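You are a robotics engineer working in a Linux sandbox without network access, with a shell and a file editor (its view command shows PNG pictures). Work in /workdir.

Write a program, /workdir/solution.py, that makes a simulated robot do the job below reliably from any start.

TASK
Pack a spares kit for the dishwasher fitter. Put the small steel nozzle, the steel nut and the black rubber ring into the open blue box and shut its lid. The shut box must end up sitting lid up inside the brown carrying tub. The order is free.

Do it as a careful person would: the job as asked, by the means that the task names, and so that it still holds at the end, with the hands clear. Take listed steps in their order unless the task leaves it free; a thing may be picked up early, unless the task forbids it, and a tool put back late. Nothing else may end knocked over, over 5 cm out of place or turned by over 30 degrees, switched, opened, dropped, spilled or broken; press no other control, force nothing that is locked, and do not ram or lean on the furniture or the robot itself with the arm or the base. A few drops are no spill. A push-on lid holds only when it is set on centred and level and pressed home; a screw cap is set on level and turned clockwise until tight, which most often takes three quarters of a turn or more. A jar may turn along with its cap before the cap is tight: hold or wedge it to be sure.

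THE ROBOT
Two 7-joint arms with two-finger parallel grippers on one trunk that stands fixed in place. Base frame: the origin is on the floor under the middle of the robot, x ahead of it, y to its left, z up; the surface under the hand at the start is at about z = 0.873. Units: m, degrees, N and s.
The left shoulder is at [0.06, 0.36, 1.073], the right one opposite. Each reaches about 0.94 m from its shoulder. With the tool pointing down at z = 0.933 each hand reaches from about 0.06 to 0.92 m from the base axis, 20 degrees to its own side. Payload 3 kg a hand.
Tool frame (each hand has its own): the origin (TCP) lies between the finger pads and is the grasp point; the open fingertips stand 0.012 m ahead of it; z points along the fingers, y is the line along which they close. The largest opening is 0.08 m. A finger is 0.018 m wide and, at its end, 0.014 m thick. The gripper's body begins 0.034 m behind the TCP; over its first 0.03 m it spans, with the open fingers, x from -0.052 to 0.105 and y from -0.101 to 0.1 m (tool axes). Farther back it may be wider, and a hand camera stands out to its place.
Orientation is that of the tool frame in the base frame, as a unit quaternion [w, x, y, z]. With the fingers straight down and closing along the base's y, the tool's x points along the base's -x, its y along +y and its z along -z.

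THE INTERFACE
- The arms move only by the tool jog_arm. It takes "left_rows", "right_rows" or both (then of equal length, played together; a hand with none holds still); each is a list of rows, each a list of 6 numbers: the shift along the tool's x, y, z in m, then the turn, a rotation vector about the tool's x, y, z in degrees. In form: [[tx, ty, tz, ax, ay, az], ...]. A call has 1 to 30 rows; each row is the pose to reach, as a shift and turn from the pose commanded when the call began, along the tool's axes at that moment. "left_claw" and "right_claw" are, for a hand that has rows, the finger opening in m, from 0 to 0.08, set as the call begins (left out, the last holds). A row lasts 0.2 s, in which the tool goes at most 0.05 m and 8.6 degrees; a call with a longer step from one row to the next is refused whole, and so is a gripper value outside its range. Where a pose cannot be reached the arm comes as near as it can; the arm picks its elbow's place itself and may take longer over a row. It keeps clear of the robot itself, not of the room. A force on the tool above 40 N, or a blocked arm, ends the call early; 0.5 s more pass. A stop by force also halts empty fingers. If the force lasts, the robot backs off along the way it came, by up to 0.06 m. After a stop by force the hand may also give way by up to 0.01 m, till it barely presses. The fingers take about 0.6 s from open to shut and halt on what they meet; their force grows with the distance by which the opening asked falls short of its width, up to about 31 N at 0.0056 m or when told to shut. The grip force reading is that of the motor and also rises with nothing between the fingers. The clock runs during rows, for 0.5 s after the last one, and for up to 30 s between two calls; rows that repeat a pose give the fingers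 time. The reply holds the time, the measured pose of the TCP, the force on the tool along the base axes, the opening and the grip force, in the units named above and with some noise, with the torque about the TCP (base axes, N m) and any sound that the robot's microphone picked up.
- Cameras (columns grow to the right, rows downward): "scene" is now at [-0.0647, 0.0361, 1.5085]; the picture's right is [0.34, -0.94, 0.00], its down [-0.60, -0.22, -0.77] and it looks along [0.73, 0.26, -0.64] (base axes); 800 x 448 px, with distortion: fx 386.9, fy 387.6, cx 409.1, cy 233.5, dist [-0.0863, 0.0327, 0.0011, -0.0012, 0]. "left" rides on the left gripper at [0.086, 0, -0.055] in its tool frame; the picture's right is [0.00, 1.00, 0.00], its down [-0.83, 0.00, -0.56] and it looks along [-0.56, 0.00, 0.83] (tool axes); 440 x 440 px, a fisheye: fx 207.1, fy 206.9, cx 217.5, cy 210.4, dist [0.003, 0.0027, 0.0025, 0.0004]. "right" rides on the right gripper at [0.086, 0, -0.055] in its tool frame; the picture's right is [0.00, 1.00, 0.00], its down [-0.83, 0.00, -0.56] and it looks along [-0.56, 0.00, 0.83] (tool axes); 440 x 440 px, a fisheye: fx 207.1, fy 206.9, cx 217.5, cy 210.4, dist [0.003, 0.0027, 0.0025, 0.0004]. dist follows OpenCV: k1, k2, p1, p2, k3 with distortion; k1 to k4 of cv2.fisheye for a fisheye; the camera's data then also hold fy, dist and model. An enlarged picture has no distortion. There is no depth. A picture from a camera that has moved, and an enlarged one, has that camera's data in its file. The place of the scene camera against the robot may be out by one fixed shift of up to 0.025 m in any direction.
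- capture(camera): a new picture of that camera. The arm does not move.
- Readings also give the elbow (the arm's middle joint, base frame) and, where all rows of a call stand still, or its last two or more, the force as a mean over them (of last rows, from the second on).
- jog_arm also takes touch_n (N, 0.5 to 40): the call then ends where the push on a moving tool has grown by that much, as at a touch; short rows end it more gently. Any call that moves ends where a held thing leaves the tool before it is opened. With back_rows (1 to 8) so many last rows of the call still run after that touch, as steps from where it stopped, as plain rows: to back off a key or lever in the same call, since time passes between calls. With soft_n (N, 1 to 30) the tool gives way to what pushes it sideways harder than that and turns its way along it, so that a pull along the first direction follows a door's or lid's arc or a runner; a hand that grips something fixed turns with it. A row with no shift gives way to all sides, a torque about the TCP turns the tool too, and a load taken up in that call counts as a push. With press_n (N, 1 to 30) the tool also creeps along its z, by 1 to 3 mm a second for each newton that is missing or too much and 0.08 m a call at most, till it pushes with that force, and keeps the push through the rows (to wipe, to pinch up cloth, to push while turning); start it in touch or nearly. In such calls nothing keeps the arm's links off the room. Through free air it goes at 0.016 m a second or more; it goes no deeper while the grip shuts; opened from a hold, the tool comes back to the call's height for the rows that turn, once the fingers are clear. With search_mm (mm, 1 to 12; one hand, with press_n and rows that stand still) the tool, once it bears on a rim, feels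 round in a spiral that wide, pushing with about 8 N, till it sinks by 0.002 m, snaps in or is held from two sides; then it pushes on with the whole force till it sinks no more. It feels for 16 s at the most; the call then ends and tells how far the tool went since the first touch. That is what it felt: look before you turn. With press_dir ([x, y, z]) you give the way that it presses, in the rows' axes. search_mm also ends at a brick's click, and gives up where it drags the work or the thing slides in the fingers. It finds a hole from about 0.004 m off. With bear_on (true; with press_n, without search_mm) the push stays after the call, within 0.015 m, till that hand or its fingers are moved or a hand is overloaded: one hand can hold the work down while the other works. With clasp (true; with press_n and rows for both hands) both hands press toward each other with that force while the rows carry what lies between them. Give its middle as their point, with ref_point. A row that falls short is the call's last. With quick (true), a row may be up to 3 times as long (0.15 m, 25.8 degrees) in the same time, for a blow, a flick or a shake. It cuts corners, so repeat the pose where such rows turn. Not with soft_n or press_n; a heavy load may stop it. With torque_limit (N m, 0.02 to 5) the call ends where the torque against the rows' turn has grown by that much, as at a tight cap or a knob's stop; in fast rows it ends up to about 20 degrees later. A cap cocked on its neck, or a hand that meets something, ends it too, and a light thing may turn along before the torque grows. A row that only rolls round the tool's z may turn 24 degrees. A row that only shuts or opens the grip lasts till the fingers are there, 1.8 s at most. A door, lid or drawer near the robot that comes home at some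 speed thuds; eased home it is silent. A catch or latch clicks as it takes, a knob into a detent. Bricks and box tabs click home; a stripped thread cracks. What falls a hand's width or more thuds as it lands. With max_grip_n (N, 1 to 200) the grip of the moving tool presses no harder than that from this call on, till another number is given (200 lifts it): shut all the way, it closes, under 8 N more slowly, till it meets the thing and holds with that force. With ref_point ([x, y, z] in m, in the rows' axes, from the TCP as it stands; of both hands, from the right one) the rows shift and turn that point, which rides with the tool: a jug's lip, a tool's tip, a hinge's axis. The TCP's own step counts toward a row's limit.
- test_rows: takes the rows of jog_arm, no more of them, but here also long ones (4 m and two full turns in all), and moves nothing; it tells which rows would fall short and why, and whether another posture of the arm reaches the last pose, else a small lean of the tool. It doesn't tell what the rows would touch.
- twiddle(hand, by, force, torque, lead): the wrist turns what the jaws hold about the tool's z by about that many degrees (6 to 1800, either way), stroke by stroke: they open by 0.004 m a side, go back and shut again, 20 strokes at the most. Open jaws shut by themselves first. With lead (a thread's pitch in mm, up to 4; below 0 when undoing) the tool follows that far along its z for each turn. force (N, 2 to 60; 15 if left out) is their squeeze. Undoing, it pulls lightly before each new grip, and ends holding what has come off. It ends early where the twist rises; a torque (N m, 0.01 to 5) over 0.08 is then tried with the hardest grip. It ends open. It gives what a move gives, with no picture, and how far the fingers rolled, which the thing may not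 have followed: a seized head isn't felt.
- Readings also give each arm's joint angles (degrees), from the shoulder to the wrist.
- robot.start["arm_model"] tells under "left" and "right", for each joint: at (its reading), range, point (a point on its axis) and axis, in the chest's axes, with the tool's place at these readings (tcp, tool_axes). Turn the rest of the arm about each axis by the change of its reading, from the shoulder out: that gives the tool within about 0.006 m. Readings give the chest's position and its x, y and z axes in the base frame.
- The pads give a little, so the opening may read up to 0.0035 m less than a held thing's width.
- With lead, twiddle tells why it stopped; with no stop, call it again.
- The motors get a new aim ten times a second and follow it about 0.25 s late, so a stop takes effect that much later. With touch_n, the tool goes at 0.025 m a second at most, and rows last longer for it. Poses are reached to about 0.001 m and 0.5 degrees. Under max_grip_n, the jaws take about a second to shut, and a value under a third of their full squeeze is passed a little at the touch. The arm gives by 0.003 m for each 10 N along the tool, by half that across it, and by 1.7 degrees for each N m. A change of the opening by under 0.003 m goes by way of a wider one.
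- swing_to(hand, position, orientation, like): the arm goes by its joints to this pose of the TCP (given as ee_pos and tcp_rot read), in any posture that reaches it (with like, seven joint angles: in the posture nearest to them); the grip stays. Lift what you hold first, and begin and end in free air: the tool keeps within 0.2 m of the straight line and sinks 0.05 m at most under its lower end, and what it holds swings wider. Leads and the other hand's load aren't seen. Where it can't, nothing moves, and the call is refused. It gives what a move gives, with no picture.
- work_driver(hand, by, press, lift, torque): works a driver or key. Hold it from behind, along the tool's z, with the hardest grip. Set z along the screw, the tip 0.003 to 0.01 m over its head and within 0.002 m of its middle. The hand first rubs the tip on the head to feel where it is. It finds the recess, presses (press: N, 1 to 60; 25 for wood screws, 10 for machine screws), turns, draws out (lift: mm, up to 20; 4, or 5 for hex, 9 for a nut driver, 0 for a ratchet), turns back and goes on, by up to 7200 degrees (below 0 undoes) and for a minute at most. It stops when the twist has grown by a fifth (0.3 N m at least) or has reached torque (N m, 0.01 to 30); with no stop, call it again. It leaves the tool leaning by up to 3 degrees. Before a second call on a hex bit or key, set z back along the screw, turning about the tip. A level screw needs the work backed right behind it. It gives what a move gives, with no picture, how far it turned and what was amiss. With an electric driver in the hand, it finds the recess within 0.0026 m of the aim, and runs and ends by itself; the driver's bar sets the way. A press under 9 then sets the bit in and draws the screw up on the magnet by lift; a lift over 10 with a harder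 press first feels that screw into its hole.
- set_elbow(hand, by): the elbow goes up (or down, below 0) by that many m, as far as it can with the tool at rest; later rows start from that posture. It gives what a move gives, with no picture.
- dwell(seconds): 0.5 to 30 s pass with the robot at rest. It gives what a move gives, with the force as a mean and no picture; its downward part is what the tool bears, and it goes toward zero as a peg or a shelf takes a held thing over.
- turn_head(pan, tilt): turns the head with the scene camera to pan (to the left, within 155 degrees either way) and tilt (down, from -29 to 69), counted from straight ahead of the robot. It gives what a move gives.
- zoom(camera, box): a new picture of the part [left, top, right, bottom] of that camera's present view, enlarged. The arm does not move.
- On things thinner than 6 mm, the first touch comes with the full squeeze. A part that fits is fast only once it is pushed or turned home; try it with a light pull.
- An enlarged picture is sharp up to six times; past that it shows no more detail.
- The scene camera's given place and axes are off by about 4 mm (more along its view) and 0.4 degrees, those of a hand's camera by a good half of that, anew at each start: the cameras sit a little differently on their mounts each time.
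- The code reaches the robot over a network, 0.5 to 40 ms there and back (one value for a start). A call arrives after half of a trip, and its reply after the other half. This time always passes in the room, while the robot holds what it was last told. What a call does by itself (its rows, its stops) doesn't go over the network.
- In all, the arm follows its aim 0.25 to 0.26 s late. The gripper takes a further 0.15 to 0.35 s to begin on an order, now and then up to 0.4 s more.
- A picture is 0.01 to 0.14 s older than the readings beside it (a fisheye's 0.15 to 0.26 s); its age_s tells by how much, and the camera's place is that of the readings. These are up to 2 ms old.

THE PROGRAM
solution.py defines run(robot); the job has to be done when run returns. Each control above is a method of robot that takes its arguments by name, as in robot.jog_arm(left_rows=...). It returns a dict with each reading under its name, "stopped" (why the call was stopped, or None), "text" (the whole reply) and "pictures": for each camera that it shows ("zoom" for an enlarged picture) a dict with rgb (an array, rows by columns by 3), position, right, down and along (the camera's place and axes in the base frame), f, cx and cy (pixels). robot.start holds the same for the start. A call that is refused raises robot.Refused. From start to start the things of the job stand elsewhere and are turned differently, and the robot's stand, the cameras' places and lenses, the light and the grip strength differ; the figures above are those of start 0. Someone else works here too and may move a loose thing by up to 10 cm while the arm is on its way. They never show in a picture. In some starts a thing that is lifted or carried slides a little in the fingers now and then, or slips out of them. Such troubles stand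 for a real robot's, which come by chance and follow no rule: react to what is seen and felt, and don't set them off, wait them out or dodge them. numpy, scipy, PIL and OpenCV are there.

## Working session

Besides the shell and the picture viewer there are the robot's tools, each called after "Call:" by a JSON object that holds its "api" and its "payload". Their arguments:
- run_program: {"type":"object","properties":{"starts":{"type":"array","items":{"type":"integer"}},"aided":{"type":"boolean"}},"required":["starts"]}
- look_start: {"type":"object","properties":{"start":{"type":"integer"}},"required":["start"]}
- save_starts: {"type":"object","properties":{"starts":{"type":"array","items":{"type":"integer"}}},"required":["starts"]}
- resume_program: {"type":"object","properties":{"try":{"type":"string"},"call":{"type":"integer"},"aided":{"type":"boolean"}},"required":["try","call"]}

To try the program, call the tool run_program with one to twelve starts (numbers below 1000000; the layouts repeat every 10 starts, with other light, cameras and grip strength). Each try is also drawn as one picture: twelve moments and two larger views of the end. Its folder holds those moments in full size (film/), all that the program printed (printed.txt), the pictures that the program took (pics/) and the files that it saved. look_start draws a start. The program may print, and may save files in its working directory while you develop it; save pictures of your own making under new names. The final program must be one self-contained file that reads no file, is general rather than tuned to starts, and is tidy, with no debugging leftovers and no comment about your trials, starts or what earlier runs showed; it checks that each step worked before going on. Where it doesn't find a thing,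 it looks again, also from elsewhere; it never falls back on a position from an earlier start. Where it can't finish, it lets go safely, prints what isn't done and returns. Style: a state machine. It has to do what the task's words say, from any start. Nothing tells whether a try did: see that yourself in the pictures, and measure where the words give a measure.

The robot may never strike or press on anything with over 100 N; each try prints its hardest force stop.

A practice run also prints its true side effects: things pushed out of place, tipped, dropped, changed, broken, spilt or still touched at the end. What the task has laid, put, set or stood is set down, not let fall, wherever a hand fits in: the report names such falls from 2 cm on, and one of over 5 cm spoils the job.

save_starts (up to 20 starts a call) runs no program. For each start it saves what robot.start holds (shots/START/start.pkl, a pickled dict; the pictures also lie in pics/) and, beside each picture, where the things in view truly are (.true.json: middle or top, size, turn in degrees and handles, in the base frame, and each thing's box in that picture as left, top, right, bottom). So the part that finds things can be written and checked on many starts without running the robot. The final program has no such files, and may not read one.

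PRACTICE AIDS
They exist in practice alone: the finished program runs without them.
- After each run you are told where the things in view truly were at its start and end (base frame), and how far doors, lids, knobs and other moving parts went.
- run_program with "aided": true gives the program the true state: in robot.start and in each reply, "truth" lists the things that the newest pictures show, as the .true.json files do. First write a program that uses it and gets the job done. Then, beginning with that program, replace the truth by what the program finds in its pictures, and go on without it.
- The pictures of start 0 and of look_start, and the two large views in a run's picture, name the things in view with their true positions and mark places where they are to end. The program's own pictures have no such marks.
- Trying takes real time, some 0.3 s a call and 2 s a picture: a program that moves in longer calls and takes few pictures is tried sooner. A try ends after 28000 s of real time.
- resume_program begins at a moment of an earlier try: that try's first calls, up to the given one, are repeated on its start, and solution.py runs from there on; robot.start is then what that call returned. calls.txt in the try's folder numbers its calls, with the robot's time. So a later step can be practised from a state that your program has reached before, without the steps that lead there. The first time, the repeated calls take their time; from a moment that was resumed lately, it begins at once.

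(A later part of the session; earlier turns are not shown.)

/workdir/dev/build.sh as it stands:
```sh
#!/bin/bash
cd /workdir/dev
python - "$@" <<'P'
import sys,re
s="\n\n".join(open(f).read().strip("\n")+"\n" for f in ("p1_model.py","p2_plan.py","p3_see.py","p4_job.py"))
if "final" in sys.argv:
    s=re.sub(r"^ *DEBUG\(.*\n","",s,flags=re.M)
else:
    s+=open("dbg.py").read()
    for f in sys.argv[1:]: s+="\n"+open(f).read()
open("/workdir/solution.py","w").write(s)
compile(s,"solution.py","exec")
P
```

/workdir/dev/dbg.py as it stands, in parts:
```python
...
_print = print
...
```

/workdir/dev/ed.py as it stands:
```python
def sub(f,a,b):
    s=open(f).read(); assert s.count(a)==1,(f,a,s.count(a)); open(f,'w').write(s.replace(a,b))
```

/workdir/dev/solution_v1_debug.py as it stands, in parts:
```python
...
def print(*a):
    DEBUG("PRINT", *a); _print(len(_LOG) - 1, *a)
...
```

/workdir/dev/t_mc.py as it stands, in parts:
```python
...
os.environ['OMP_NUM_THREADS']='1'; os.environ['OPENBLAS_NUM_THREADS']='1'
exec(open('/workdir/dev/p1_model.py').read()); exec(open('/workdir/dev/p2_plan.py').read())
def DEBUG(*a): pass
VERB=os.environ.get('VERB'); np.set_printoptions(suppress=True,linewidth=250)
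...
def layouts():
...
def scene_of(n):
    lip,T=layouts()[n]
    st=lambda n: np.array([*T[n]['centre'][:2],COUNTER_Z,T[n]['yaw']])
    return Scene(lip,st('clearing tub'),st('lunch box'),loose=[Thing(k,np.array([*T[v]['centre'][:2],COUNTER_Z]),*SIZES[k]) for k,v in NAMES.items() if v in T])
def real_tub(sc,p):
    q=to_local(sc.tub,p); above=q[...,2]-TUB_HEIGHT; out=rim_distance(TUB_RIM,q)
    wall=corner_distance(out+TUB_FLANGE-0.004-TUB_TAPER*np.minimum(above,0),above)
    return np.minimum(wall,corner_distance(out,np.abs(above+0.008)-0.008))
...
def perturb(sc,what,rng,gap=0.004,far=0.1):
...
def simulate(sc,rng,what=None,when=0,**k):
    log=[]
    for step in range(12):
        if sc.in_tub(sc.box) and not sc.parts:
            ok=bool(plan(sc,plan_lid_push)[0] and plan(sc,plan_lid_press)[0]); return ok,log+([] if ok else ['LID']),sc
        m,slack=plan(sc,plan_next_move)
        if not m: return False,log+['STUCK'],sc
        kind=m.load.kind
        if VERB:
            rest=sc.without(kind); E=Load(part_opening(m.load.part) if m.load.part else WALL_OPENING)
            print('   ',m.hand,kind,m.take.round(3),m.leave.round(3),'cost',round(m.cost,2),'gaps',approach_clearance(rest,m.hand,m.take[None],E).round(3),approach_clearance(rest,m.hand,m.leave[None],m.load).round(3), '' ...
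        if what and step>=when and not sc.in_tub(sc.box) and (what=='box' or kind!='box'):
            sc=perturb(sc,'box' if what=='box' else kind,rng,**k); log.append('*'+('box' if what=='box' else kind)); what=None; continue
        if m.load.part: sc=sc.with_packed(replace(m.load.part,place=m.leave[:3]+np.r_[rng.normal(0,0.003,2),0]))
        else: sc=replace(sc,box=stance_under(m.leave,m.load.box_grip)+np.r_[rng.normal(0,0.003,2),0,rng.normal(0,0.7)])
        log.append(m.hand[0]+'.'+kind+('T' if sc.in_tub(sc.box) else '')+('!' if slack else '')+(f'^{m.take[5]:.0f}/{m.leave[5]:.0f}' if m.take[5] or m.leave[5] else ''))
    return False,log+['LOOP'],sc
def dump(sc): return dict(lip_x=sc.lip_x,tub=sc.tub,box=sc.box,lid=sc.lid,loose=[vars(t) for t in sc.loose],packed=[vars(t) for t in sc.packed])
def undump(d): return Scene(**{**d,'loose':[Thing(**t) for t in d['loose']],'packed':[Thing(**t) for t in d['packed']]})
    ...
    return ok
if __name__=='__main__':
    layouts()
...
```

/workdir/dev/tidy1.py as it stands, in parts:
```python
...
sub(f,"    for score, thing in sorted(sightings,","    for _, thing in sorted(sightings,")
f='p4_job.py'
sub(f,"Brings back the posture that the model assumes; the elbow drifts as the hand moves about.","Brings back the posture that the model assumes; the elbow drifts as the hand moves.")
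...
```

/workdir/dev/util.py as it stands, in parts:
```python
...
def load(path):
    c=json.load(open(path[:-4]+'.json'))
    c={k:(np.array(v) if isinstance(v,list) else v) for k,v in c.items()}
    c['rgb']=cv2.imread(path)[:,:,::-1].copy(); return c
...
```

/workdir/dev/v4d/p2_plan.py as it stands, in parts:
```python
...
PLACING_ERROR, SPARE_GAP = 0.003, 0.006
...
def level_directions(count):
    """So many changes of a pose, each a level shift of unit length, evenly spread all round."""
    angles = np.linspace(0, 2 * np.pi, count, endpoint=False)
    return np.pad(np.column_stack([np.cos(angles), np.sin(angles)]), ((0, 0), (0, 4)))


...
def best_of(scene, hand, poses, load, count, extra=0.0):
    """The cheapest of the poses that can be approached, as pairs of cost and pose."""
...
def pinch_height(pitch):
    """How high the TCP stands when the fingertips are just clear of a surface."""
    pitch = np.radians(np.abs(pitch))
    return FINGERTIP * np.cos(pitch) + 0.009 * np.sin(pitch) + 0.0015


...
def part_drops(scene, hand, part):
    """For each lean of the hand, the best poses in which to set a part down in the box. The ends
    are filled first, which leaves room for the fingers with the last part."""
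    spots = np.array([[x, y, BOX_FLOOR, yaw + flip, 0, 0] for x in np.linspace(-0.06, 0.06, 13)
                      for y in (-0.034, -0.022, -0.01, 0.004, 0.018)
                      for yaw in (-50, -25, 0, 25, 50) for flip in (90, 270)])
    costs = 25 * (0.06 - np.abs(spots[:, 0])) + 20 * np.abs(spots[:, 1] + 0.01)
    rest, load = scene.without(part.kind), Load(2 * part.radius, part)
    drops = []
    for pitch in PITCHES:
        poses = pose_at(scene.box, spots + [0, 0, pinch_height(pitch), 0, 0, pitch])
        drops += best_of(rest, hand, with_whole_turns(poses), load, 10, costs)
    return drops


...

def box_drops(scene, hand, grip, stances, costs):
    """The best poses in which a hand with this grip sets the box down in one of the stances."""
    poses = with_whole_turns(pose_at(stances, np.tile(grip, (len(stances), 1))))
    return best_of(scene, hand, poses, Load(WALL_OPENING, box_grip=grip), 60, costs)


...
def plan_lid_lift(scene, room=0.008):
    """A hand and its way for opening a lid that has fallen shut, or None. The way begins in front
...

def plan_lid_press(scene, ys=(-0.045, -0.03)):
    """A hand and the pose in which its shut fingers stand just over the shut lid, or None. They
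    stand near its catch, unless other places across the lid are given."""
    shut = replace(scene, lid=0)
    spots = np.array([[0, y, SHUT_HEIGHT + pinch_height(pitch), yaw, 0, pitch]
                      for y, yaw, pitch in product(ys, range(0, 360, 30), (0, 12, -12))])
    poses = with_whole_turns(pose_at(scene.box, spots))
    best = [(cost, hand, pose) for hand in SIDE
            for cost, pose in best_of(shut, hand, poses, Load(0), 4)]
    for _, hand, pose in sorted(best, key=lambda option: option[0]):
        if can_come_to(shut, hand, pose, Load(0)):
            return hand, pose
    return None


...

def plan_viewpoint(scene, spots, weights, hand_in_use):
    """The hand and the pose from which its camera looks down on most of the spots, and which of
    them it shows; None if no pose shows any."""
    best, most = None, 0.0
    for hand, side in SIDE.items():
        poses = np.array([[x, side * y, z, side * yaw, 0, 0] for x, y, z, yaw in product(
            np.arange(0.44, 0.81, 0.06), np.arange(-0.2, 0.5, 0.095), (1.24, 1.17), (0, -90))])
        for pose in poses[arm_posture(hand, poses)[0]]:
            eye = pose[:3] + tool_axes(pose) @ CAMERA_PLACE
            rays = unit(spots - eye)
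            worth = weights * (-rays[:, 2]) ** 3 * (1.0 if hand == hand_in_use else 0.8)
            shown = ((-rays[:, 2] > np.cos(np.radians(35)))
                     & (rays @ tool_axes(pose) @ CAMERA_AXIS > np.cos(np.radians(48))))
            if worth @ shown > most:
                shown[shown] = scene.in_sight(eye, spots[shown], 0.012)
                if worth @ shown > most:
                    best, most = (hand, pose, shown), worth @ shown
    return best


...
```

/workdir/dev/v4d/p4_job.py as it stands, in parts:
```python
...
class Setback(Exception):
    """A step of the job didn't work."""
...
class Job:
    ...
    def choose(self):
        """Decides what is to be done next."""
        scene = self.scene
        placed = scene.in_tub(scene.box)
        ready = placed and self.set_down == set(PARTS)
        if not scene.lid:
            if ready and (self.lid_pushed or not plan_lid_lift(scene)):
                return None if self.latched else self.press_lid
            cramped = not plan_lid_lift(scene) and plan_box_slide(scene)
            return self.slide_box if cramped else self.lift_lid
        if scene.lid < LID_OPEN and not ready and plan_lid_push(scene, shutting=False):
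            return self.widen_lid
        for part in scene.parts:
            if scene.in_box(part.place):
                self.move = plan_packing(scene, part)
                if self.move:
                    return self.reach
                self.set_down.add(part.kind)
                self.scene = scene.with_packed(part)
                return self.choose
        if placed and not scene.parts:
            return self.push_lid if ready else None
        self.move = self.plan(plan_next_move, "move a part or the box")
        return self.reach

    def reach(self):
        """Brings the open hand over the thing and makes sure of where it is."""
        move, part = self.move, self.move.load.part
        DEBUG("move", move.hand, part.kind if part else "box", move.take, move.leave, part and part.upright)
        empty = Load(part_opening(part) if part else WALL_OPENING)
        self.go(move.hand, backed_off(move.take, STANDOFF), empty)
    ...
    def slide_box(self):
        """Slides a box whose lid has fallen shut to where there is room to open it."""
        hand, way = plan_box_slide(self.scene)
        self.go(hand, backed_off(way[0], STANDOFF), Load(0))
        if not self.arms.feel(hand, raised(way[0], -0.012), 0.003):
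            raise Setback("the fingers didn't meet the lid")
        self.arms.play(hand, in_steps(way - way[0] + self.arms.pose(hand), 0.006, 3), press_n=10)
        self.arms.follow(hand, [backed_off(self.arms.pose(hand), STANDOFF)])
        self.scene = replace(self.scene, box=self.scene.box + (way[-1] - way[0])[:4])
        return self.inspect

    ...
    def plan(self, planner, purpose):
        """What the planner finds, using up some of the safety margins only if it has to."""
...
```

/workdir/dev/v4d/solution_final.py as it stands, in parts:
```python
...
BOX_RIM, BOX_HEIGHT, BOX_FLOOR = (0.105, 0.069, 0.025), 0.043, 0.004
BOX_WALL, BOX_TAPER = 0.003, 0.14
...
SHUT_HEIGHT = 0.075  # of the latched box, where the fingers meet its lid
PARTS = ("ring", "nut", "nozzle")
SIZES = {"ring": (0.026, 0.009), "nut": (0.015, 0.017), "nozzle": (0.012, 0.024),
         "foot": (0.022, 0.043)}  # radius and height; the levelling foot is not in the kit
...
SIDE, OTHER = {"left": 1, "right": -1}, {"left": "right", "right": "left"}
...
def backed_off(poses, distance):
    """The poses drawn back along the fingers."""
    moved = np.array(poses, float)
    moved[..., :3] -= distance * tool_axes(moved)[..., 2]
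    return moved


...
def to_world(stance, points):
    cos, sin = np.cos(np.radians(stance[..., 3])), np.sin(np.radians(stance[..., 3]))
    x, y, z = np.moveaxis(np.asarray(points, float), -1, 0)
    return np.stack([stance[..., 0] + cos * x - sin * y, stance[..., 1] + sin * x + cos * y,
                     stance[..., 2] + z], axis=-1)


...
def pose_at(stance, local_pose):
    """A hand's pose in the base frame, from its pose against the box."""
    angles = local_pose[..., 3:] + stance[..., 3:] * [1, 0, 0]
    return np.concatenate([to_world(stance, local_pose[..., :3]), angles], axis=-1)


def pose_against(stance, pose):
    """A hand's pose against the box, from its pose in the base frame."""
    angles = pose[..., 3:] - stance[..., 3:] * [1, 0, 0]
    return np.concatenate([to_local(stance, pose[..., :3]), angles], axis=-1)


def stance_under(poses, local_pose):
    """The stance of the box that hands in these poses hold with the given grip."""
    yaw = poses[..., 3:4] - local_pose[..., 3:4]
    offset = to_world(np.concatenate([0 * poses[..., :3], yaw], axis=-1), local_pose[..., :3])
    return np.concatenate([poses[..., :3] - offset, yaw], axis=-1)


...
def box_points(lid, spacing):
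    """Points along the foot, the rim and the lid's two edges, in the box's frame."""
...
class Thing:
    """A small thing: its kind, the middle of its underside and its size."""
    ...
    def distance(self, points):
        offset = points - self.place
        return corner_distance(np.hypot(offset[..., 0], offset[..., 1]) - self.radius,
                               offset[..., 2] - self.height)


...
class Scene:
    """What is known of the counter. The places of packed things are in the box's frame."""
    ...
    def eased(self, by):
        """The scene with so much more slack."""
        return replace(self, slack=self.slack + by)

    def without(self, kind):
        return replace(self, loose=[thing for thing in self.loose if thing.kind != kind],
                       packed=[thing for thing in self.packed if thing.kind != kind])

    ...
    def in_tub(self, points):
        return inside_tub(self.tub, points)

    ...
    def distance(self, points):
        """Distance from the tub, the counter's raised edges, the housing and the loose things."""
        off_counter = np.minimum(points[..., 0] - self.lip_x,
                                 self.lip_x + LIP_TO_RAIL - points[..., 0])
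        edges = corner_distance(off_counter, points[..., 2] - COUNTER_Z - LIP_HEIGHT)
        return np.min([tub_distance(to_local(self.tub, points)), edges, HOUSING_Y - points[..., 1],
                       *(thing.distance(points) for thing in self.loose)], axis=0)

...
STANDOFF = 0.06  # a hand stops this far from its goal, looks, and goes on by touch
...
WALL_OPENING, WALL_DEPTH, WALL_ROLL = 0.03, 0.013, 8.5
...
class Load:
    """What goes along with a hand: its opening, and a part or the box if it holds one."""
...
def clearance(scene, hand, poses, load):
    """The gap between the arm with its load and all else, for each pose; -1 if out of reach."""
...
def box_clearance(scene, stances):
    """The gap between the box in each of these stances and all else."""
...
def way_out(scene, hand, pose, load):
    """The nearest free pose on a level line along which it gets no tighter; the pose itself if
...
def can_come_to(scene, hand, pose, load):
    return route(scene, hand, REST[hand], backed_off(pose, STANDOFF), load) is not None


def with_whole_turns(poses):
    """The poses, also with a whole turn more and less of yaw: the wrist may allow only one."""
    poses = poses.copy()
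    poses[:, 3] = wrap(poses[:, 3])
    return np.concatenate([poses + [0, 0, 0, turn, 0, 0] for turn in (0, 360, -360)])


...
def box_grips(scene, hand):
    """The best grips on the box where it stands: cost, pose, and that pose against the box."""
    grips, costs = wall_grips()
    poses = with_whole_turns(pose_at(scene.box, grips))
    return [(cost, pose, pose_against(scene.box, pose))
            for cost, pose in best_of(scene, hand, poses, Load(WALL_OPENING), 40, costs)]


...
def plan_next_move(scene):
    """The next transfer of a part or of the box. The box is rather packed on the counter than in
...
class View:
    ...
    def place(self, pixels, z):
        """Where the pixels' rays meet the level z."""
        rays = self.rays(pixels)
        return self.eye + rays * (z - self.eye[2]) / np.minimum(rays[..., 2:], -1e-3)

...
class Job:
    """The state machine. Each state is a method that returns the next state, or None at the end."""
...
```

View /tmp/m120.png

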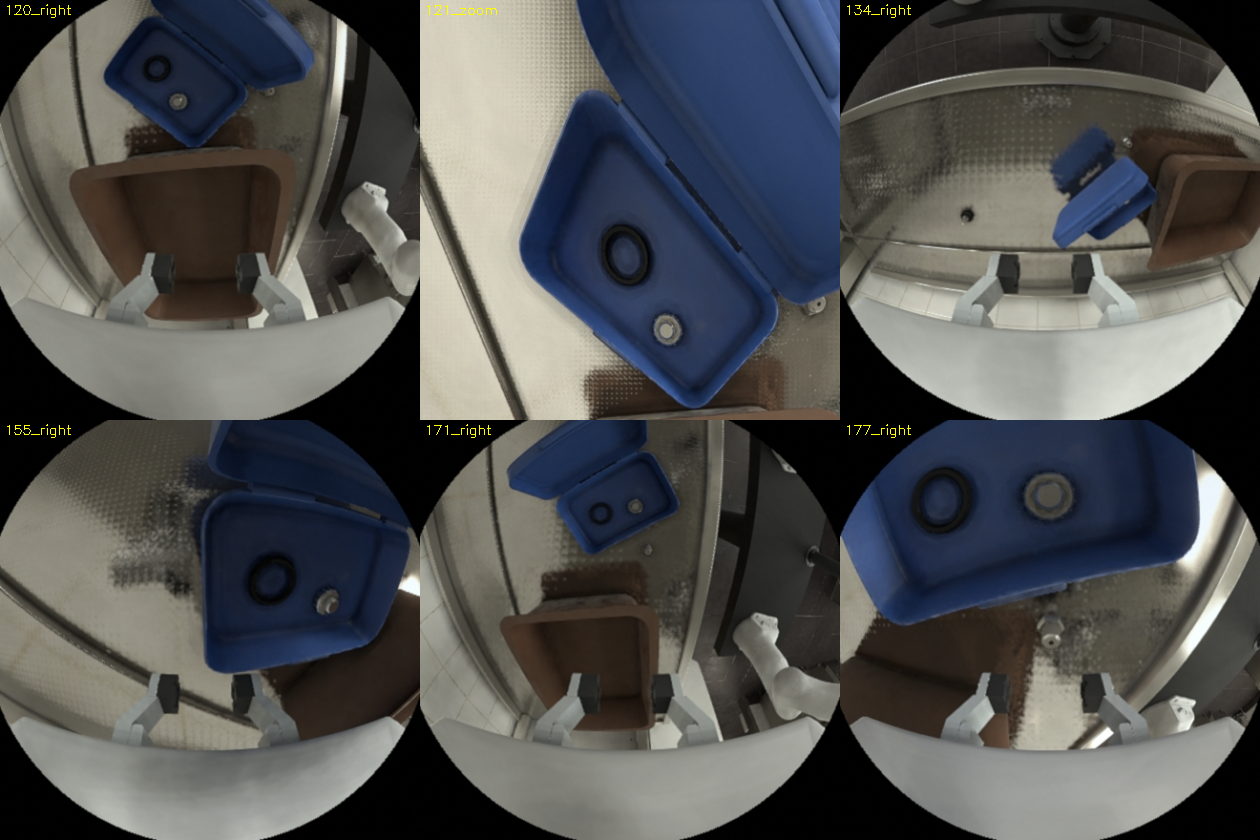

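```bash
cd /workdir/dev; cat > t_120b.py <<'P'
from t_mc import *
def mk(box):
    sc=Scene(0.396,np.array([0.650,0.3524,0.873,94.16]),np.array(box),loose=[Thing('nozzle',np.array([0.512,0.023,0.873]),*SIZES['nozzle']),Thing('foot',np.array([0.78,-0.32,0.873]),*SIZES['foot'])])
    return replace(sc,packed=[Thing('ring',np.array([-0.04,-0.01,0.004]),*SIZES['ring']),Thing('nut',np.array([0.02,-0.034,0.004]),*SIZES['nut'])])
if __name__=='__main__':
  for box in ([0.6714,0.0148,0.873,138.1],[0.667,0.0078,0.873,137.1]):
    sc=mk(box)
    print('box gap',box_clearance(sc,sc.box[None])+0.01, 'real',real_tub(sc,to_world(sc.box,np.vstack(box_points(105,0.005)))).min())
    for s in (0,0.006):
        s2=replace(sc,slack=s)
        for hand in SIDE:
            g=box_grips(s2,hand); print(s,hand,len(g))
            for c,take,grip in g[:6]:
                L=Load(WALL_OPENING,box_grip=grip); up=backed_off(take,STANDOFF)
                out=way_out(s2,hand,up,L)
                print('   ',grip.round(3),clearance(s2,hand,np.array([take,up,out]),L).round(4),(out-up)[:3].round(3),can_come_to(s2,hand,take,Load(WALL_OPENING)))
        t=time.time(); m=plan_next_move(s2); print(s,m and (m.hand,m.load.kind,m.take.round(3),m.leave.round(3)),round(time.time()-t))
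P
python t_120b.py
```

```text
box gap [-0.0188085] real 0.004161649289392095
0 left 0
0 right 0
0 None 0
0.006 left 0
0.006 right 0
0.006 None 0
box gap [-0.01472326] real 0.010396054090055102
0 left 0
0 right 0
0 None 0
0.006 left 0
0.006 right 1
    [ -0.102  -0.034   0.03  -90.      8.5     0.   ] [-0.0187 -0.0151 -0.0151] [0. 0. 0.] True
0.006 ('right', 'box', array([ 0.765, -0.037,  0.903, 47.1  ,  8.5  ,  0.   ]), array([  0.647,   0.   ,   0.903, 120.   ,   8.5  ,   0.   ])) 1
```

```bash
cd /workdir/dev; cat > t_120c.py <<'P'
from t_120b import *
import t_mc
for box in ([0.6714,0.0148,0.873,138.1],):
    sc=replace(mk(box),slack=0.006)
    inset = BOX_WALL / 2 + BOX_TAPER * WALL_DEPTH
    spots = [(x, inset - BOX_RIM[1], 0) for x in np.linspace(-0.069, 0.069, 7)]
    spots += [(side * (BOX_RIM[0] - inset), y, 90 * side) for side in (1, -1) for y in (0.025, 0.005, -0.015, -0.034)]
    flips = (0, WALL_ROLL), (180, -WALL_ROLL)
    grips=np.array([[x, y, BOX_HEIGHT - WALL_DEPTH, yaw + flip, roll, pitch] for (x, y, yaw), (flip, roll), pitch in product(spots, flips, range(-48,49,6))])
    poses=with_whole_turns(pose_at(sc.box,grips))
    for hand in SIDE:
      for op in (0.03,0.02):
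        g=np.min([clearance(sc,hand,backed_off(poses,d),Load(op)) for d in (0,0.03,0.06)],axis=0)
        print(hand,op)
        for i in np.argsort(-g)[:8]: print('  ',grips[i%len(grips)].round(3),poses[i].round(3),g[i].round(4))
P
python t_120c.py
```

```text
left 0.03
   [ -0.069  -0.066   0.03  180.     -8.5    -6.   ] [  0.767   0.018   0.903 -41.9    -8.5    -6.   ] -0.0151
   [ -0.069  -0.066   0.03  180.     -8.5   -12.   ] [  0.767   0.018   0.903 -41.9    -8.5   -12.   ] -0.0205
   [ 0.102  0.025  0.03  90.     8.5   18.   ] [   0.579    0.064    0.903 -131.9      8.5     18.   ] -0.0226
   [ -0.046  -0.066   0.03  180.     -8.5     0.   ] [  0.75    0.033   0.903 -41.9    -8.5     0.   ] -0.0258
   [ 0.102  0.005  0.03  90.     8.5   30.   ] [   0.592    0.079    0.903 -131.9      8.5     30.   ] -0.0294
   [ 0.102  0.025  0.03  90.     8.5   24.   ] [   0.579    0.064    0.903 -131.9      8.5     24.   ] -0.0296
   [ 0.102  0.025  0.03  90.     8.5   12.   ] [   0.579    0.064    0.903 -131.9      8.5     12.   ] -0.0296
   [ 0.102 -0.015  0.03  90.     8.5   -6.   ] [   0.606    0.094    0.903 -131.9      8.5     -6.   ] -0.0313
left 0.02
   [ -0.069  -0.066   0.03  180.     -8.5    -6.   ] [  0.767   0.018   0.903 -41.9    -8.5    -6.   ] -0.0151
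   [ -0.069  -0.066   0.03  180.     -8.5   -12.   ] [  0.767   0.018   0.903 -41.9    -8.5   -12.   ] -0.0205
   [ 0.102  0.025  0.03  90.     8.5   18.   ] [   0.579    0.064    0.903 -131.9      8.5     18.   ] -0.0226
   [ -0.046  -0.066   0.03  180.     -8.5     0.   ] [  0.75    0.033   0.903 -41.9    -8.5     0.   ] -0.0258
   [ 0.102  0.005  0.03  90.     8.5   30.   ] [   0.592    0.079    0.903 -131.9      8.5     30.   ] -0.0294
   [ 0.102  0.025  0.03  90.     8.5   24.   ] [   0.579    0.064    0.903 -131.9      8.5     24.   ] -0.0296
   [ 0.102  0.025  0.03  90.     8.5   12.   ] [   0.579    0.064    0.903 -131.9      8.5     12.   ] -0.0296
   [ 0.102 -0.015  0.03  90.     8.5   -6.   ] [   0.606    0.094    0.903 -131.9      8.5     -6.   ] -0.0313
right 0.03
   [ -0.102  -0.034   0.03  -90.      8.5    -6.   ] [ 0.77  -0.028  0.903 48.1    8.5   -6.   ] -0.0086
   [ -0.102   0.025   0.03  -90.      8.5   -12.   ] [  0.73   -0.072   0.903  48.1     8.5   -12.   ] -0.0094
   [ -0.102   0.025   0.03  -90.      8.5    -6.   ] [ 0.73  -0.072  0.903 48.1    8.5   -6.   ] -0.0095
   [ -0.102   0.025   0.03  -90.      8.5   -18.   ] [  0.73   -0.072   0.903  48.1     8.5   -18.   ] -0.0143
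   [ -0.102   0.025   0.03  -90.      8.5     0.   ] [ 0.73  -0.072  0.903 48.1    8.5    0.   ] -0.0157
   [ -0.102   0.005   0.03  -90.      8.5   -12.   ] [  0.744  -0.057   0.903  48.1     8.5   -12.   ] -0.0166
   [ -0.102  -0.034   0.03  -90.      8.5   -12.   ] [  0.77   -0.028   0.903  48.1     8.5   -12.   ] -0.0167
   [ -0.102  -0.015   0.03  -90.      8.5     0.   ] [ 0.757 -0.042  0.903 48.1    8.5    0.   ] -0.0172
right 0.02
   [ -0.102  -0.034   0.03  -90.      8.5    -6.   ] [ 0.77  -0.028  0.903 48.1    8.5   -6.   ] -0.0086
   [ -0.102   0.025   0.03  -90.      8.5   -12.   ] [  0.73   -0.072   0.903  48.1     8.5   -12.   ] -0.0094
   [ -0.102   0.025   0.03  -90.      8.5    -6.   ] [ 0.73  -0.072  0.903 48.1    8.5   -6.   ] -0.0095
   [ -0.102   0.025   0.03  -90.      8.5   -18.   ] [  0.73   -0.072   0.903  48.1     8.5   -18.   ] -0.0143
   [ -0.102   0.025   0.03  -90.      8.5     0.   ] [ 0.73  -0.072  0.903 48.1    8.5    0.   ] -0.0157
   [ -0.102   0.005   0.03  -90.      8.5   -12.   ] [  0.744  -0.057   0.903  48.1     8.5   -12.   ] -0.0166
   [ -0.102  -0.034   0.03  -90.      8.5   -12.   ] [  0.77   -0.028   0.903  48.1     8.5   -12.   ] -0.0167
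   [ -0.102  -0.015   0.03  -90.      8.5     0.   ] [ 0.757 -0.042  0.903 48.1    8.5    0.   ] -0.0172
```

```bash
cd /workdir/dev; python - <<'P'
import sys; sys.path.insert(0,'.')
from ed import sub
sub('p2_plan.py','''    """For each lean of the hand, the best poses in which to set a part down in the box. The ends
    are filled first, which leaves room for the fingers with the last part."""
''','''    """For each lean of the hand, the best poses in which to set a part down in the box, well clear
    of the others. The ends are filled first, which leaves room for the fingers later on."""
''')
sub('p2_plan.py','''    rest, load = scene.without(part.kind), Load(2 * part.radius, part)
    drops = []
''','''    rest, load = scene.without(part.kind), Load(2 * part.radius, part)
    for other in rest.packed:
        costs += 200 * np.maximum(part.radius + 0.015 - other.distance(spots[:, :3]), 0)
    drops = []
''')
P
cat > t_mc3.py <<'P'
from t_mc import *
def three(i):
    rng=np.random.default_rng(5000+i); t=time.time()
    sc=perturb(scene_of(i%10),'box',rng)
    ok,log,sc=simulate(sc,rng)
    print(i,'ok  ' if ok else 'FAIL',' '.join(log),f'{time.time()-t:.0f}s',flush=True)
    if not ok: pickle.dump(dump(sc),open(f'/tmp/stuck3_{i}.pkl','wb'))
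    return ok
if __name__=='__main__':
    layouts()
    from multiprocessing import Pool
    with Pool(1 if VERB else 2) as p: r=p.map(three,eval(sys.argv[1]),1)
    print(sum(r),'of',len(r))
P
nproc; timeout 3000 python t_mc3.py "range(0,120)" > /tmp/mc3.txt 2>&1; grep -c ok /tmp/mc3.txt; grep FAIL /tmp/mc3.txt; tail -1 /tmp/mc3.txt
```

```text
2
119
10 FAIL r.nut l.nozzle^-12/-12 r.ring! STUCK 7s
119 of 120
```

```bash
cd /workdir/dev; cat > t_st2.py <<'P'
from t_mc import *
for f in sys.argv[1:]:
    sc=undump(pickle.load(open(f,'rb')))
    print(f,sc.box.round(3),sc.tub.round(3),[(t.kind,t.place.round(3)) for t in sc.loose],'gap',box_clearance(sc,sc.box[None])+0.01)
    for s in (0,0.006):
        s2=replace(sc,slack=s)
        for hand in SIDE:
            g=box_grips(s2,hand); print(s,hand,len(g))
            for c,take,grip in g[:6]:
                L=Load(WALL_OPENING,box_grip=grip); up=backed_off(take,STANDOFF)
                out=way_out(s2,hand,up,L)
                print('   ',grip.round(3),clearance(s2,hand,np.array([take,up,out]),L).round(4),(out-up)[:3].round(3),can_come_to(s2,hand,take,Load(WALL_OPENING)))
P
python t_st2.py /tmp/stuck3_10.pkl; ls /tmp/stuck*; grep -c '!' /tmp/mc3.txt; awk '{print $NF}' /tmp/mc3.txt | sort -n | tail -5; cat x9.py
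```

```text
/tmp/stuck3_10.pkl [  0.734  -0.032   0.873 116.317] [  0.65    0.35    0.873 -86.   ] [('foot', array([ 0.724, -0.39 ,  0.873]))] gap [0.02193022]
0 left 0
0 right 0
0.006 left 0
0.006 right 0
/tmp/stuck3_10.pkl
5
26s
26s
26s
26s
120
# shut the lid on the counter at once, and make the job slide the box before it lifts the lid
_choose=Job.choose; _S=[0]
def _truth(self,tag):
    T={t['name']:t for t in self.arms.robot.capture(camera=self.hand).get('truth',[])}; b,l=T.get('lunch box'),T.get('lunch box lid')
    _print(tag,b and (b['centre'],b['yaw']),l and l['now'],'model',self.scene.box.round(3))
def choose(self):
    _S[0]+=1
    if _S[0]==1:
        self.sweep(*self.plan(plan_lid_push,'x')); self.scene=replace(self.scene,lid=0.0); return self.inspect
    if _S[0] in (2,3) and plan_box_slide(self.scene):
        _truth(self,'before'); return self.slide_box
    if _S[0] in (3,4): _truth(self,'after')
    if _S[0]>3 and self.scene.lid: _truth(self,'opened'); return None
    return _choose(self)
choose.__name__='choose'
Job.choose=choose
```

```bash
cd /workdir/dev; python - <<'P'
import sys,re; sys.path.insert(0,'.')
from ed import sub
s=open('p2_plan.py').read()
a=s.index('def plan_lid_press(scene, ys'); b=s.index('def plan_viewpoint(')
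new='''def plan_press(scene, points):
    """A hand and the pose in which its shut fingers stand just over one of these points of the
    box, or None."""
    spots = np.array([[x, y, z + pinch_height(pitch), yaw, 0, pitch] for (x, y, z), yaw, pitch
                      in product(points, range(0, 360, 30), (0, 12, -12))])
    poses = with_whole_turns(pose_at(scene.box, spots))
    best = [(cost, hand, pose) for hand in SIDE
            for cost, pose in best_of(scene, hand, poses, Load(0), 4)]
    for _, hand, pose in sorted(best, key=lambda option: option[0]):
        if can_come_to(scene, hand, pose, Load(0)):
            return hand, pose
    return None


def plan_lid_press(scene):
    """A hand and its pose for pressing on the shut lid near the catch, or None."""
    return plan_press(replace(scene, lid=0), [(0, y, SHUT_HEIGHT) for y in (-0.045, -0.03)])


def can_be_handled(scene):
    """Whether the open box can be gripped where it stands, or the shut one opened with ease."""
    if scene.lid:
        return any(box_grips(scene, hand) for hand in SIDE)
    return plan_lid_lift(scene, 0.025) is not None


def plan_box_slide(scene):
    """A hand and its way for sliding the box to where it can be handled, or None. The fingers
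    bear on the floor of the open box, or on the middle of the shut lid."""
    floor = product(np.linspace(-0.06, 0.06, 7), (-0.035, -0.015, 0.005), [BOX_FLOOR])
    found = plan_press(scene, floor if scene.lid else [(0, 0, SHUT_HEIGHT)])
    if not found:
        return None
    hand, pose = found
    load = Load(0, box_grip=pose_against(scene.box, pose))
    for distance, direction in product((0.04, 0.08, 0.12, 0.16, 0.2), level_directions(8)):
        way = np.linspace(pose, pose + distance * direction, 12)
        gaps = clearance(scene, hand, way, load)
        no_tighter = gaps > np.minimum(np.maximum.accumulate(gaps) - 0.002, 0)
        after = replace(scene, box=stance_under(way[-1], load.box_grip), slack=-PLACING_ERROR)
        if no_tighter.all() and can_be_handled(after):
            return hand, way
    return None


'''
open('p2_plan.py','w').write(s[:a]+new+s[b:])
sub('p4_job.py','''        self.move = self.plan(plan_next_move, "move a part or the box")
        return self.reach
''','''        try:
            self.move = self.plan(plan_next_move, "move a part or the box")
        except Impasse:
            if placed or can_be_handled(self.scene) or not plan_box_slide(self.scene):
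                raise
            return self.slide_box
        return self.reach
''')
sub('p4_job.py','''        """Slides a box whose lid has fallen shut to where there is room to open it."""
''','''        """Slides the box to where there is room to grip it, or to open a lid that has fallen."""
''')
sub('p4_job.py','''            raise Setback("the fingers didn't meet the lid")
''','''            raise Setback("the fingers didn't meet the box")
''')
sub('t_mc.py','''        if not m: return False,log+['STUCK'],sc
''','''        if not m:
            s6=replace(sc,slack=0.006); f=not sc.in_tub(sc.box) and not can_be_handled(s6) and plan_box_slide(s6)
            if not f: return False,log+['STUCK'],sc
            sc=replace(sc,box=sc.box+(f[1][-1]-f[1][0])[:4]+np.r_[rng.normal(0,0.004,2),0,rng.normal(0,3)]); log.append(f[0][0]+'.SLIDE'+str((f[1][-1]-f[1][0])[:2].round(2))); continue
''')
P
cat > t_120d.py <<'P'
from t_120b import *
for sc in (mk([0.6714,0.0148,0.873,138.1]),undump(pickle.load(open('/tmp/stuck3_10.pkl','rb')))):
    for k in range(3):
        t=time.time(); ok,log,_=simulate(sc,np.random.default_rng(k)); print(ok,' '.join(log),round(time.time()-t))
    h,w=plan_box_slide(replace(sc,slack=0.006)); print(h,pose_against(sc.box,w[0]).round(3))
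P
python t_120d.py; cat t_slide.py | head -30
```

```text
False STUCK 1
False STUCK 0
False STUCK 1
from t_mc2 import *
def three(i):
    rng=np.random.default_rng(2000+i); t=time.time(); sc=random_scene(rng)
    sc=replace(sc,loose=[x for x in sc.loose if x.kind=='foot'],lid=0)
    for _ in range(500):
        f=rng.uniform(0,1); p=sc.box[:2]*(1-f)+sc.tub[:2]*f+rng.normal(0,0.03,2)
        b=np.r_[p,COUNTER_Z,rng.uniform(-180,180)]
        if not sc.in_tub(b) and box_clearance(sc,b[None])[0]>-0.012: break
    sc=replace(sc,box=b)
    a=plan(sc,plan_lid_lift)[0]
    s=None if a else plan(sc,plan_box_slide)[0]
    print(i,(b-[sc.lip_x,0,0,0]).round(2),'lift' if a else ('slide',s[0],(s[1][-1]-s[1][0])[:2].round(2)) if s else 'NONE',f'{time.time()-t:.0f}s',flush=True)
    return 0 if a else 1 if s else 2
if __name__=='__main__':
    from multiprocessing import Pool
    with Pool(2) as p: r=p.map(three,eval(sys.argv[1]),1)
    print(np.bincount(r))Traceback (most recent call last):
  File "/workdir/dev/t_120d.py", line 5, in <module>
    h,w=plan_box_slide(replace(sc,slack=0.006)); print(h,pose_against(sc.box,w[0]).round(3))
    ^^^
TypeError: cannot unpack non-iterable NoneType object
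```

```bash
cd /workdir/dev; cat > t_120e.py <<'P'
from t_120b import *
for sc in (mk([0.6714,0.0148,0.873,138.1]),undump(pickle.load(open('/tmp/stuck3_10.pkl','rb')))):
    scene=replace(sc,slack=0.006)
    floor = product(np.linspace(-0.06, 0.06, 7), (-0.035, -0.015, 0.005), [BOX_FLOOR])
    found = plan_press(scene, floor)
    print(found)
    if not found: continue
    hand,pose=found; load = Load(0, box_grip=pose_against(scene.box, pose)); print(load.box_grip.round(3))
    for distance, direction in product((0.04, 0.08, 0.12, 0.2), level_directions(8)):
        way = np.linspace(pose, pose + distance * direction, 12)
        gaps = clearance(scene, hand, way, load)
        no_tighter = gaps > np.minimum(np.maximum.accumulate(gaps) - 0.002, 0)
        after = replace(scene, box=stance_under(way[-1], load.box_grip), slack=-PLACING_ERROR)
        print(distance,direction[:2].round(1),(gaps*1000).round().astype(int),no_tighter.all(),can_be_handled(after))
P
python t_120e.py
```

```text
None
('right', array([ 0.76550853, -0.01672584,  0.8905    , 56.31677634,  0.        ,  0.        ]))
[  0.     -0.035   0.017 -60.      0.      0.   ]
0.04 [1. 0.] [   10    10    10    10    10 -1000 -1000 -1000 -1000 -1000 -1000 -1000] False False
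0.04 [0.7 0.7] [   10    10    10    10     8 -1000 -1000 -1000 -1000 -1000 -1000 -1000] False False
0.04 [0. 1.] [   10    10    10     7     3     0    -4    -7   -11 -1000 -1000 -1000] False False
0.04 [-0.7  0.7] [ 10  10  10  10   7   4   1  -1  -4  -7 -10 -12] False False
0.04 [-1.  0.] [10 10 10 10 10 10 10 10 10 10 10 10] True False
0.04 [-0.7 -0.7] [10 10 10 10 10 10 10 10 10 10 10 10] True False
0.04 [-0. -1.] [10 10 10 10 10 10 10 10 10 10 10 10] True False
0.04 [ 0.7 -0.7] [10 10 10 10 10 10 10  7  4  2 -1 -3] False False
0.08 [1. 0.] [   10    10    10 -1000 -1000 -1000 -1000 -1000 -1000 -1000 -1000 -1000] False False
0.08 [0.7 0.7] [   10    10     8 -1000 -1000 -1000 -1000 -1000 -1000 -1000 -1000 -1000] False False
0.08 [0. 1.] [   10    10     3    -4   -11 -1000 -1000 -1000 -1000 -1000 -1000 -1000] False False
0.08 [-0.7  0.7] [ 10  10   7   1  -4 -10 -15 -20 -19 -24 -20 -23] False False
0.08 [-1.  0.] [10 10 10 10 10 10 10 10 10 10 10 10] True True
0.08 [-0.7 -0.7] [10 10 10 10 10 10 10 10 10 10 10 10] True True
0.08 [-0. -1.] [10 10 10 10 10 10 10 10 10 10 10 10] True True
0.08 [ 0.7 -0.7] [   10    10    10    10     4    -1 -1000 -1000 -1000 -1000 -1000 -1000] False False
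0.12 [1. 0.] [   10    10 -1000 -1000 -1000 -1000 -1000 -1000 -1000 -1000 -1000 -1000] False False
0.12 [0.7 0.7] [   10    10 -1000 -1000 -1000 -1000 -1000 -1000 -1000 -1000 -1000 -1000] False False
0.12 [0. 1.] [   10     7    -4 -1000 -1000 -1000 -1000 -1000 -1000 -1000 -1000 -1000] False False
0.12 [-0.7  0.7] [ 10  10   1  -7 -15 -19 -24 -23 -23 -26 -35 -41] False False
0.12 [-1.  0.] [10 10 10 10 10 10 10 10 10  9  9  8] True True
0.12 [-0.7 -0.7] [10 10 10 10 10 10 10 10 10 10 10 10] True True
0.12 [-0. -1.] [10 10 10 10 10 10 10 10 10 10 10 10] True True
0.12 [ 0.7 -0.7] [   10    10    10     2 -1000 -1000 -1000 -1000 -1000 -1000 -1000 -1000] False True
0.2 [1. 0.] [   10 -1000 -1000 -1000 -1000 -1000 -1000 -1000 -1000 -1000 -1000 -1000] False False
0.2 [0.7 0.7] [   10 -1000 -1000 -1000 -1000 -1000 -1000 -1000 -1000 -1000 -1000 -1000] False False
0.2 [0. 1.] [   10     0 -1000 -1000 -1000 -1000 -1000 -1000 -1000 -1000 -1000 -1000] False True
0.2 [-0.7  0.7] [ 10   4 -10 -19 -20 -22 -35 -36 -40 -40 -35 -35] False True
0.2 [-1.  0.] [10 10 10 10 10  9  9  8  7  6  5  4] True True
0.2 [-0.7 -0.7] [10 10 10 10 10 10 10 10 10 10 10 10] True True
0.2 [-0. -1.] [10 10 10 10 10 10 10 10 10 10 10 10] True True
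0.2 [ 0.7 -0.7] [   10    10    -1 -1000 -1000 -1000 -1000 -1000 -1000 -1000 -1000 -1000] False False
```

```bash
cd /workdir/dev; python - <<'P'
import sys,re; sys.path.insert(0,'.')
from ed import sub
sub('p2_plan.py','''def can_be_handled(scene):
    """Whether the open box can be gripped where it stands, or the shut one opened with ease."""
    if scene.lid:
        return any(box_grips(scene, hand) for hand in SIDE)
    return plan_lid_lift(scene, 0.025) is not None


def plan_box_slide(scene):
    """A hand and its way for sliding the box to where it can be handled, or None. The fingers
    bear on the floor of the open box, or on the middle of the shut lid."""
''','''def plan_box_slide(scene):
    """A hand and its way for sliding the box, or None: the open box by its floor, to where it can
    be gripped; the shut one by its lid, to where that can be lifted with room to spare."""
''')
sub('p2_plan.py','''        if no_tighter.all() and can_be_handled(after):
''','''        if no_tighter.all() and (has_grips(after) if scene.lid else plan_lid_lift(after, 0.025)):
''')
sub('p2_plan.py','''def box_drops(scene, hand, grip, stances, costs):
''','''def has_grips(scene):
    """Whether a hand can grip the box where it stands, once the parts round it are gone."""
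    cleared = replace(scene, loose=[thing for thing in scene.loose if thing.kind not in PARTS])
    return any(box_grips(cleared, hand) for hand in SIDE)


def box_drops(scene, hand, grip, stances, costs):
''')
sub('p4_job.py','''        try:
            self.move = self.plan(plan_next_move, "move a part or the box")
        except Impasse:
            if placed or can_be_handled(self.scene) or not plan_box_slide(self.scene):
                raise
            return self.slide_box
        return self.reach
''','''        if not placed and not has_grips(scene) and plan_box_slide(scene):
            return self.slide_box
        self.move = self.plan(plan_next_move, "move a part or the box")
        return self.reach
''')
s=open('t_mc.py').read()
a=s.index("        m,slack=plan(sc,plan_next_move)"); b=s.index("        kind=m.load.kind")
s=s[:a]+'''        f=not sc.in_tub(sc.box) and not has_grips(sc) and plan_box_slide(sc)
        if f:
            sc=replace(sc,box=sc.box+(f[1][-1]-f[1][0])[:4]+np.r_[rng.normal(0,0.004,2),0,rng.normal(0,3)]); log.append(f[0][0]+'.SLIDE'+str((f[1][-1]-f[1][0])[:2].round(2))); continue
        m,slack=plan(sc,plan_next_move)
        if not m: return False,log+['STUCK'],sc
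'''+s[b:]
open('t_mc.py','w').write(s)
P
cat > t_120d.py <<'P'
from t_120b import *
base=scene_of(0)
for box in ([0.6714,0.0148,0.873,138.1],[0.666,0.0066,0.873,138.1],[0.734,-0.032,0.873,116.3]):
    sc=replace(base,box=np.array(box))
    for k in range(2):
        t=time.time(); ok,log,_=simulate(sc,np.random.default_rng(k)); print(ok,' '.join(log),round(time.time()-t))
    f=plan_box_slide(sc); print(f and (f[0],pose_against(sc.box,f[1][0]).round(3)))
print([has_grips(scene_of(n).eased(-0.003)) for n in range(10)],[sum(len(box_grips(scene_of(n),h)) for h in SIDE) for n in range(10)])
P
python t_120d.py
```

```text
True r.SLIDE[-0.03 -0.03] l.box l.ring r.nut r.nozzle l.boxT 5
True r.SLIDE[-0.03 -0.03] l.box l.ring r.nut l.nozzle^12/12 l.boxT^12/12 5
('right', array([ -0.02 ,  -0.035,   0.017, -60.   ,   0.   ,   0.   ]))
True r.SLIDE[-0.03 -0.03] l.box l.ring r.nut r.nozzle l.boxT 5
True r.SLIDE[-0.03 -0.03] l.box l.ring r.nut l.nozzle^12/12 l.boxT^12/12 5
('right', array([ -0.02 ,  -0.035,   0.017, -60.   ,   0.   ,   0.   ]))
True r.SLIDE[-0.08  0.  ] r.box l.ring r.nut r.nozzle l.boxT 11
True r.SLIDE[-0.08  0.  ] r.box l.ring r.nut l.nozzle^12/12 l.boxT^12/12 10
('right', array([ -0.   ,  -0.035,   0.017, -60.   ,   0.   ,   0.   ]))
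[True, True, True, True, True, True, True, True, True, True] [43, 32, 62, 42, 58, 6, 39, 13, 40, 80]
```

```bash
cd /workdir/dev; cat > x12.py <<'P'

# make the job slide the open box: once empty, once packed
_choose=Job.choose; _S=[]
_has=has_grips; _FROM=[None]
def has_grips(scene):
    if _FROM[0] is not None and np.linalg.norm(scene.box[:2]-_FROM[0][:2])<0.07: return False
    return _has(scene)
def _truth(self,tag):
    T={t['name']:t for t in self.arms.robot.capture(camera=self.hand).get('truth',[])}; b,l=T.get('lunch box'),T.get('lunch box lid')
    _print(tag,b and (b['centre'],b['yaw']),l and l['now'],'model',self.scene.box.round(3))
def choose(self):
    stage=len(self.set_down)
    if _FROM[0] is not None:
        _truth(self,'after'); _FROM[0]=None
    elif stage in (0,3) and stage not in _S and not self.scene.in_tub(self.scene.box):
        _S.append(stage); _FROM[0]=self.scene.box; f=plan_box_slide(self.scene)
        _truth(self,'before'); _print('plan',f and (f[0],pose_against(self.scene.box,f[1][0]).round(3),(f[1][-1]-f[1][0])[:2].round(3)))
        if not f: _FROM[0]=None
    return _choose(self)
choose.__name__='choose'
Job.choose=choose
P
./build.sh x12.py
```

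```text
(no output)
```

Call:
{"api": "run_program", "payload": {"starts": [90,95,97], "aided": true}}

```text
start 90: the program ran to its end; ended at 401 s after 165 calls; force stops 0; side effects: none; picture: runs/054_start90/film.png
truly, at the start (base frame, m): rinse nozzle middle [0.512, 0.023, 0.885], turned 102.0 degrees; lunch box middle [0.647, -0.067, 0.894], turned 114.0 degrees; wash arm nut middle [0.416, -0.21, 0.881], turned -173.0 degrees; drain seal middle [0.445, -0.27, 0.876], turned 76.0 degrees; clearing tub middle [0.65, 0.35, 0.938], turned -86.0 degrees; lunch box lid middle [0.545, -0.112, 0.983], turned to 105.0 degrees (shut 0.0, open 105.0); levelling foot middle [0.724, -0.39, 0.894], turned -90.0 degrees
truly, at the end (base frame, m): rinse nozzle middle [0.677, 0.315, 0.894], turned -60.0 degrees; lunch box middle [0.671, 0.339, 0.899], turned 8.0 degrees; wash arm nut middle [0.722, 0.339, 0.89], turned -76.0 degrees; drain seal middle [0.633, 0.324, 0.885], turned -146.0 degrees; clearing tub middle [0.65, 0.35, 0.938], turned -86.0 degrees; lunch box lid middle [0.672, 0.336, 0.945], turned to -0.0 degrees (shut 0.0, open 105.0)
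truly, parts that move: lunch box lid turns from 0 (shut) to 105 (open) degrees: 105 at the start, -0 to 105 on the way, -0 at the end
before ([0.647, -0.067, 0.894], 114.0) 105.0 model [ 6.46000e-01 -6.80000e-02  8.73000e-01  1.13637e+02]
plan ('right', array([-4.0e-02, -3.5e-02,  1.7e-02, -6.0e+01,  0.0e+00,  0.0e+00]), array([-0.057, -0.057]))
after ([0.597, -0.115, 0.894], 108.0) 105.0 model [  0.596  -0.119   0.873 107.487]
before ([0.597, -0.115, 0.894], 108.0) 105.0 model [  0.597  -0.115   0.873 107.66 ]
plan ('left', array([ 2.0e-02,  5.0e-03,  1.9e-02, -2.7e+02,  0.0e+00, -1.2e+01]), array([0.08, 0.  ]))
after ([0.67, -0.117, 0.894], 102.0) 105.0 model [  0.668  -0.119   0.873 101.808]
161 The kit is packed, shut and in the tub.
cpu 44 pics 39

start 95: the program ran to its end; ended at 444 s after 203 calls; force stops 0; side effects: none; picture: runs/054_start95/film.png
truly, at the start (base frame, m): rinse nozzle middle [0.53, -0.303, 0.885], turned 146.0 degrees; lunch box middle [0.764, -0.236, 0.894], turned 103.0 degrees; wash arm nut middle [0.487, -0.205, 0.881], turned -70.0 degrees; drain seal middle [0.591, -0.456, 0.876], turned -135.0 degrees; clearing tub middle [0.585, 0.318, 0.938], turned -105.0 degrees; lunch box lid middle [0.655, -0.261, 0.983], turned to 105.0 degrees (shut 0.0, open 105.0)
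truly, at the end (base frame, m): rinse nozzle middle [0.573, 0.354, 0.894], turned 170.0 degrees; lunch box middle [0.591, 0.338, 0.899], turned -105.0 degrees; wash arm nut middle [0.587, 0.399, 0.89], turned -16.0 degrees; drain seal middle [0.57, 0.301, 0.885], turned -124.0 degrees; clearing tub middle [0.585, 0.318, 0.938], turned -105.0 degrees; lunch box lid middle [0.588, 0.338, 0.945], turned to -0.0 degrees (shut 0.0, open 105.0)
truly, parts that move: lunch box lid turns from 0 (shut) to 105 (open) degrees: 105 at the start, -0 to 105 on the way, -0 at the end
before ([0.764, -0.236, 0.894], 103.0) 105.0 model [  0.76   -0.237   0.873 103.194]
plan ('right', array([ 4.0e-02, -3.5e-02,  1.7e-02, -6.0e+01,  0.0e+00,  0.0e+00]), array([0.  , 0.08]))
33 inspect: the box or its lid is not where it should be
after ([0.67, -0.209, 0.894], 119.0) 105.0 model [  0.667  -0.213   0.873 118.943]
before ([0.571, -0.079, 0.894], -120.0) 105.0 model [ 5.71000e-01 -8.40000e-02  8.73000e-01  2.39688e+02]
plan ('right', array([-2.0e-02,  5.0e-03,  1.7e-02, -2.4e+02,  0.0e+00,  0.0e+00]), array([0.08, 0.  ]))
after ([0.645, -0.077, 0.894], -122.0) 105.0 model [ 6.46000e-01 -8.10000e-02  8.73000e-01  2.37134e+02]
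199 The kit is packed, shut and in the tub.
cpu 76 pics 61

start 97: the program ran to its end; ended at 375 s after 161 calls; force stops 0; side effects: none; picture: runs/054_start97/film.png
truly, at the start (base frame, m): rinse nozzle middle [0.558, -0.194, 0.885], turned -77.0 degrees; lunch box middle [0.761, -0.211, 0.894], turned 177.0 degrees; wash arm nut middle [0.414, -0.145, 0.881], turned -167.0 degrees; drain seal middle [0.57, -0.423, 0.876], turned 85.0 degrees; clearing tub middle [0.624, 0.155, 0.938], turned -8.0 degrees; lunch box lid middle [0.756, -0.323, 0.983], turned to 105.0 degrees (shut 0.0, open 105.0)
truly, at the end (base frame, m): rinse nozzle middle [0.637, 0.179, 0.894], turned -123.0 degrees; lunch box middle [0.646, 0.158, 0.899], turned 173.0 degrees; wash arm nut middle [0.591, 0.186, 0.89], turned -135.0 degrees; drain seal middle [0.689, 0.159, 0.885], turned 48.0 degrees; clearing tub middle [0.624, 0.155, 0.938], turned -8.0 degrees; lunch box lid middle [0.646, 0.16, 0.945], turned to -0.0 degrees (shut 0.0, open 105.0)
truly, parts that move: lunch box lid turns from 0 (shut) to 105 (open) degrees: 105 at the start, -0 to 105 on the way, -0 at the end
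before ([0.761, -0.211, 0.894], 177.0) 105.0 model [  0.761  -0.213   0.873 177.244]
plan ('right', array([ 6.0e-02, -3.5e-02,  1.7e-02, -1.2e+02,  0.0e+00,  0.0e+00]), array([-0.057,  0.057]))
after ([0.708, -0.155, 0.894], 178.0) 105.0 model [ 7.06000e-01 -1.57000e-01  8.73000e-01  1.78247e+02]
before ([0.708, -0.155, 0.894], 178.0) 105.0 model [ 7.07000e-01 -1.57000e-01  8.73000e-01  1.78273e+02]
plan ('right', array([ 0.0e+00,  5.0e-03,  1.7e-02, -2.4e+02,  0.0e+00,  0.0e+00]), array([-0.08,  0.  ]))
after ([0.634, -0.154, 0.894], -180.0) 105.0 model [ 6.33000e-01 -1.57000e-01  8.73000e-01  1.80051e+02]
157 The kit is packed, shut and in the tub.
cpu 45 pics 42
```

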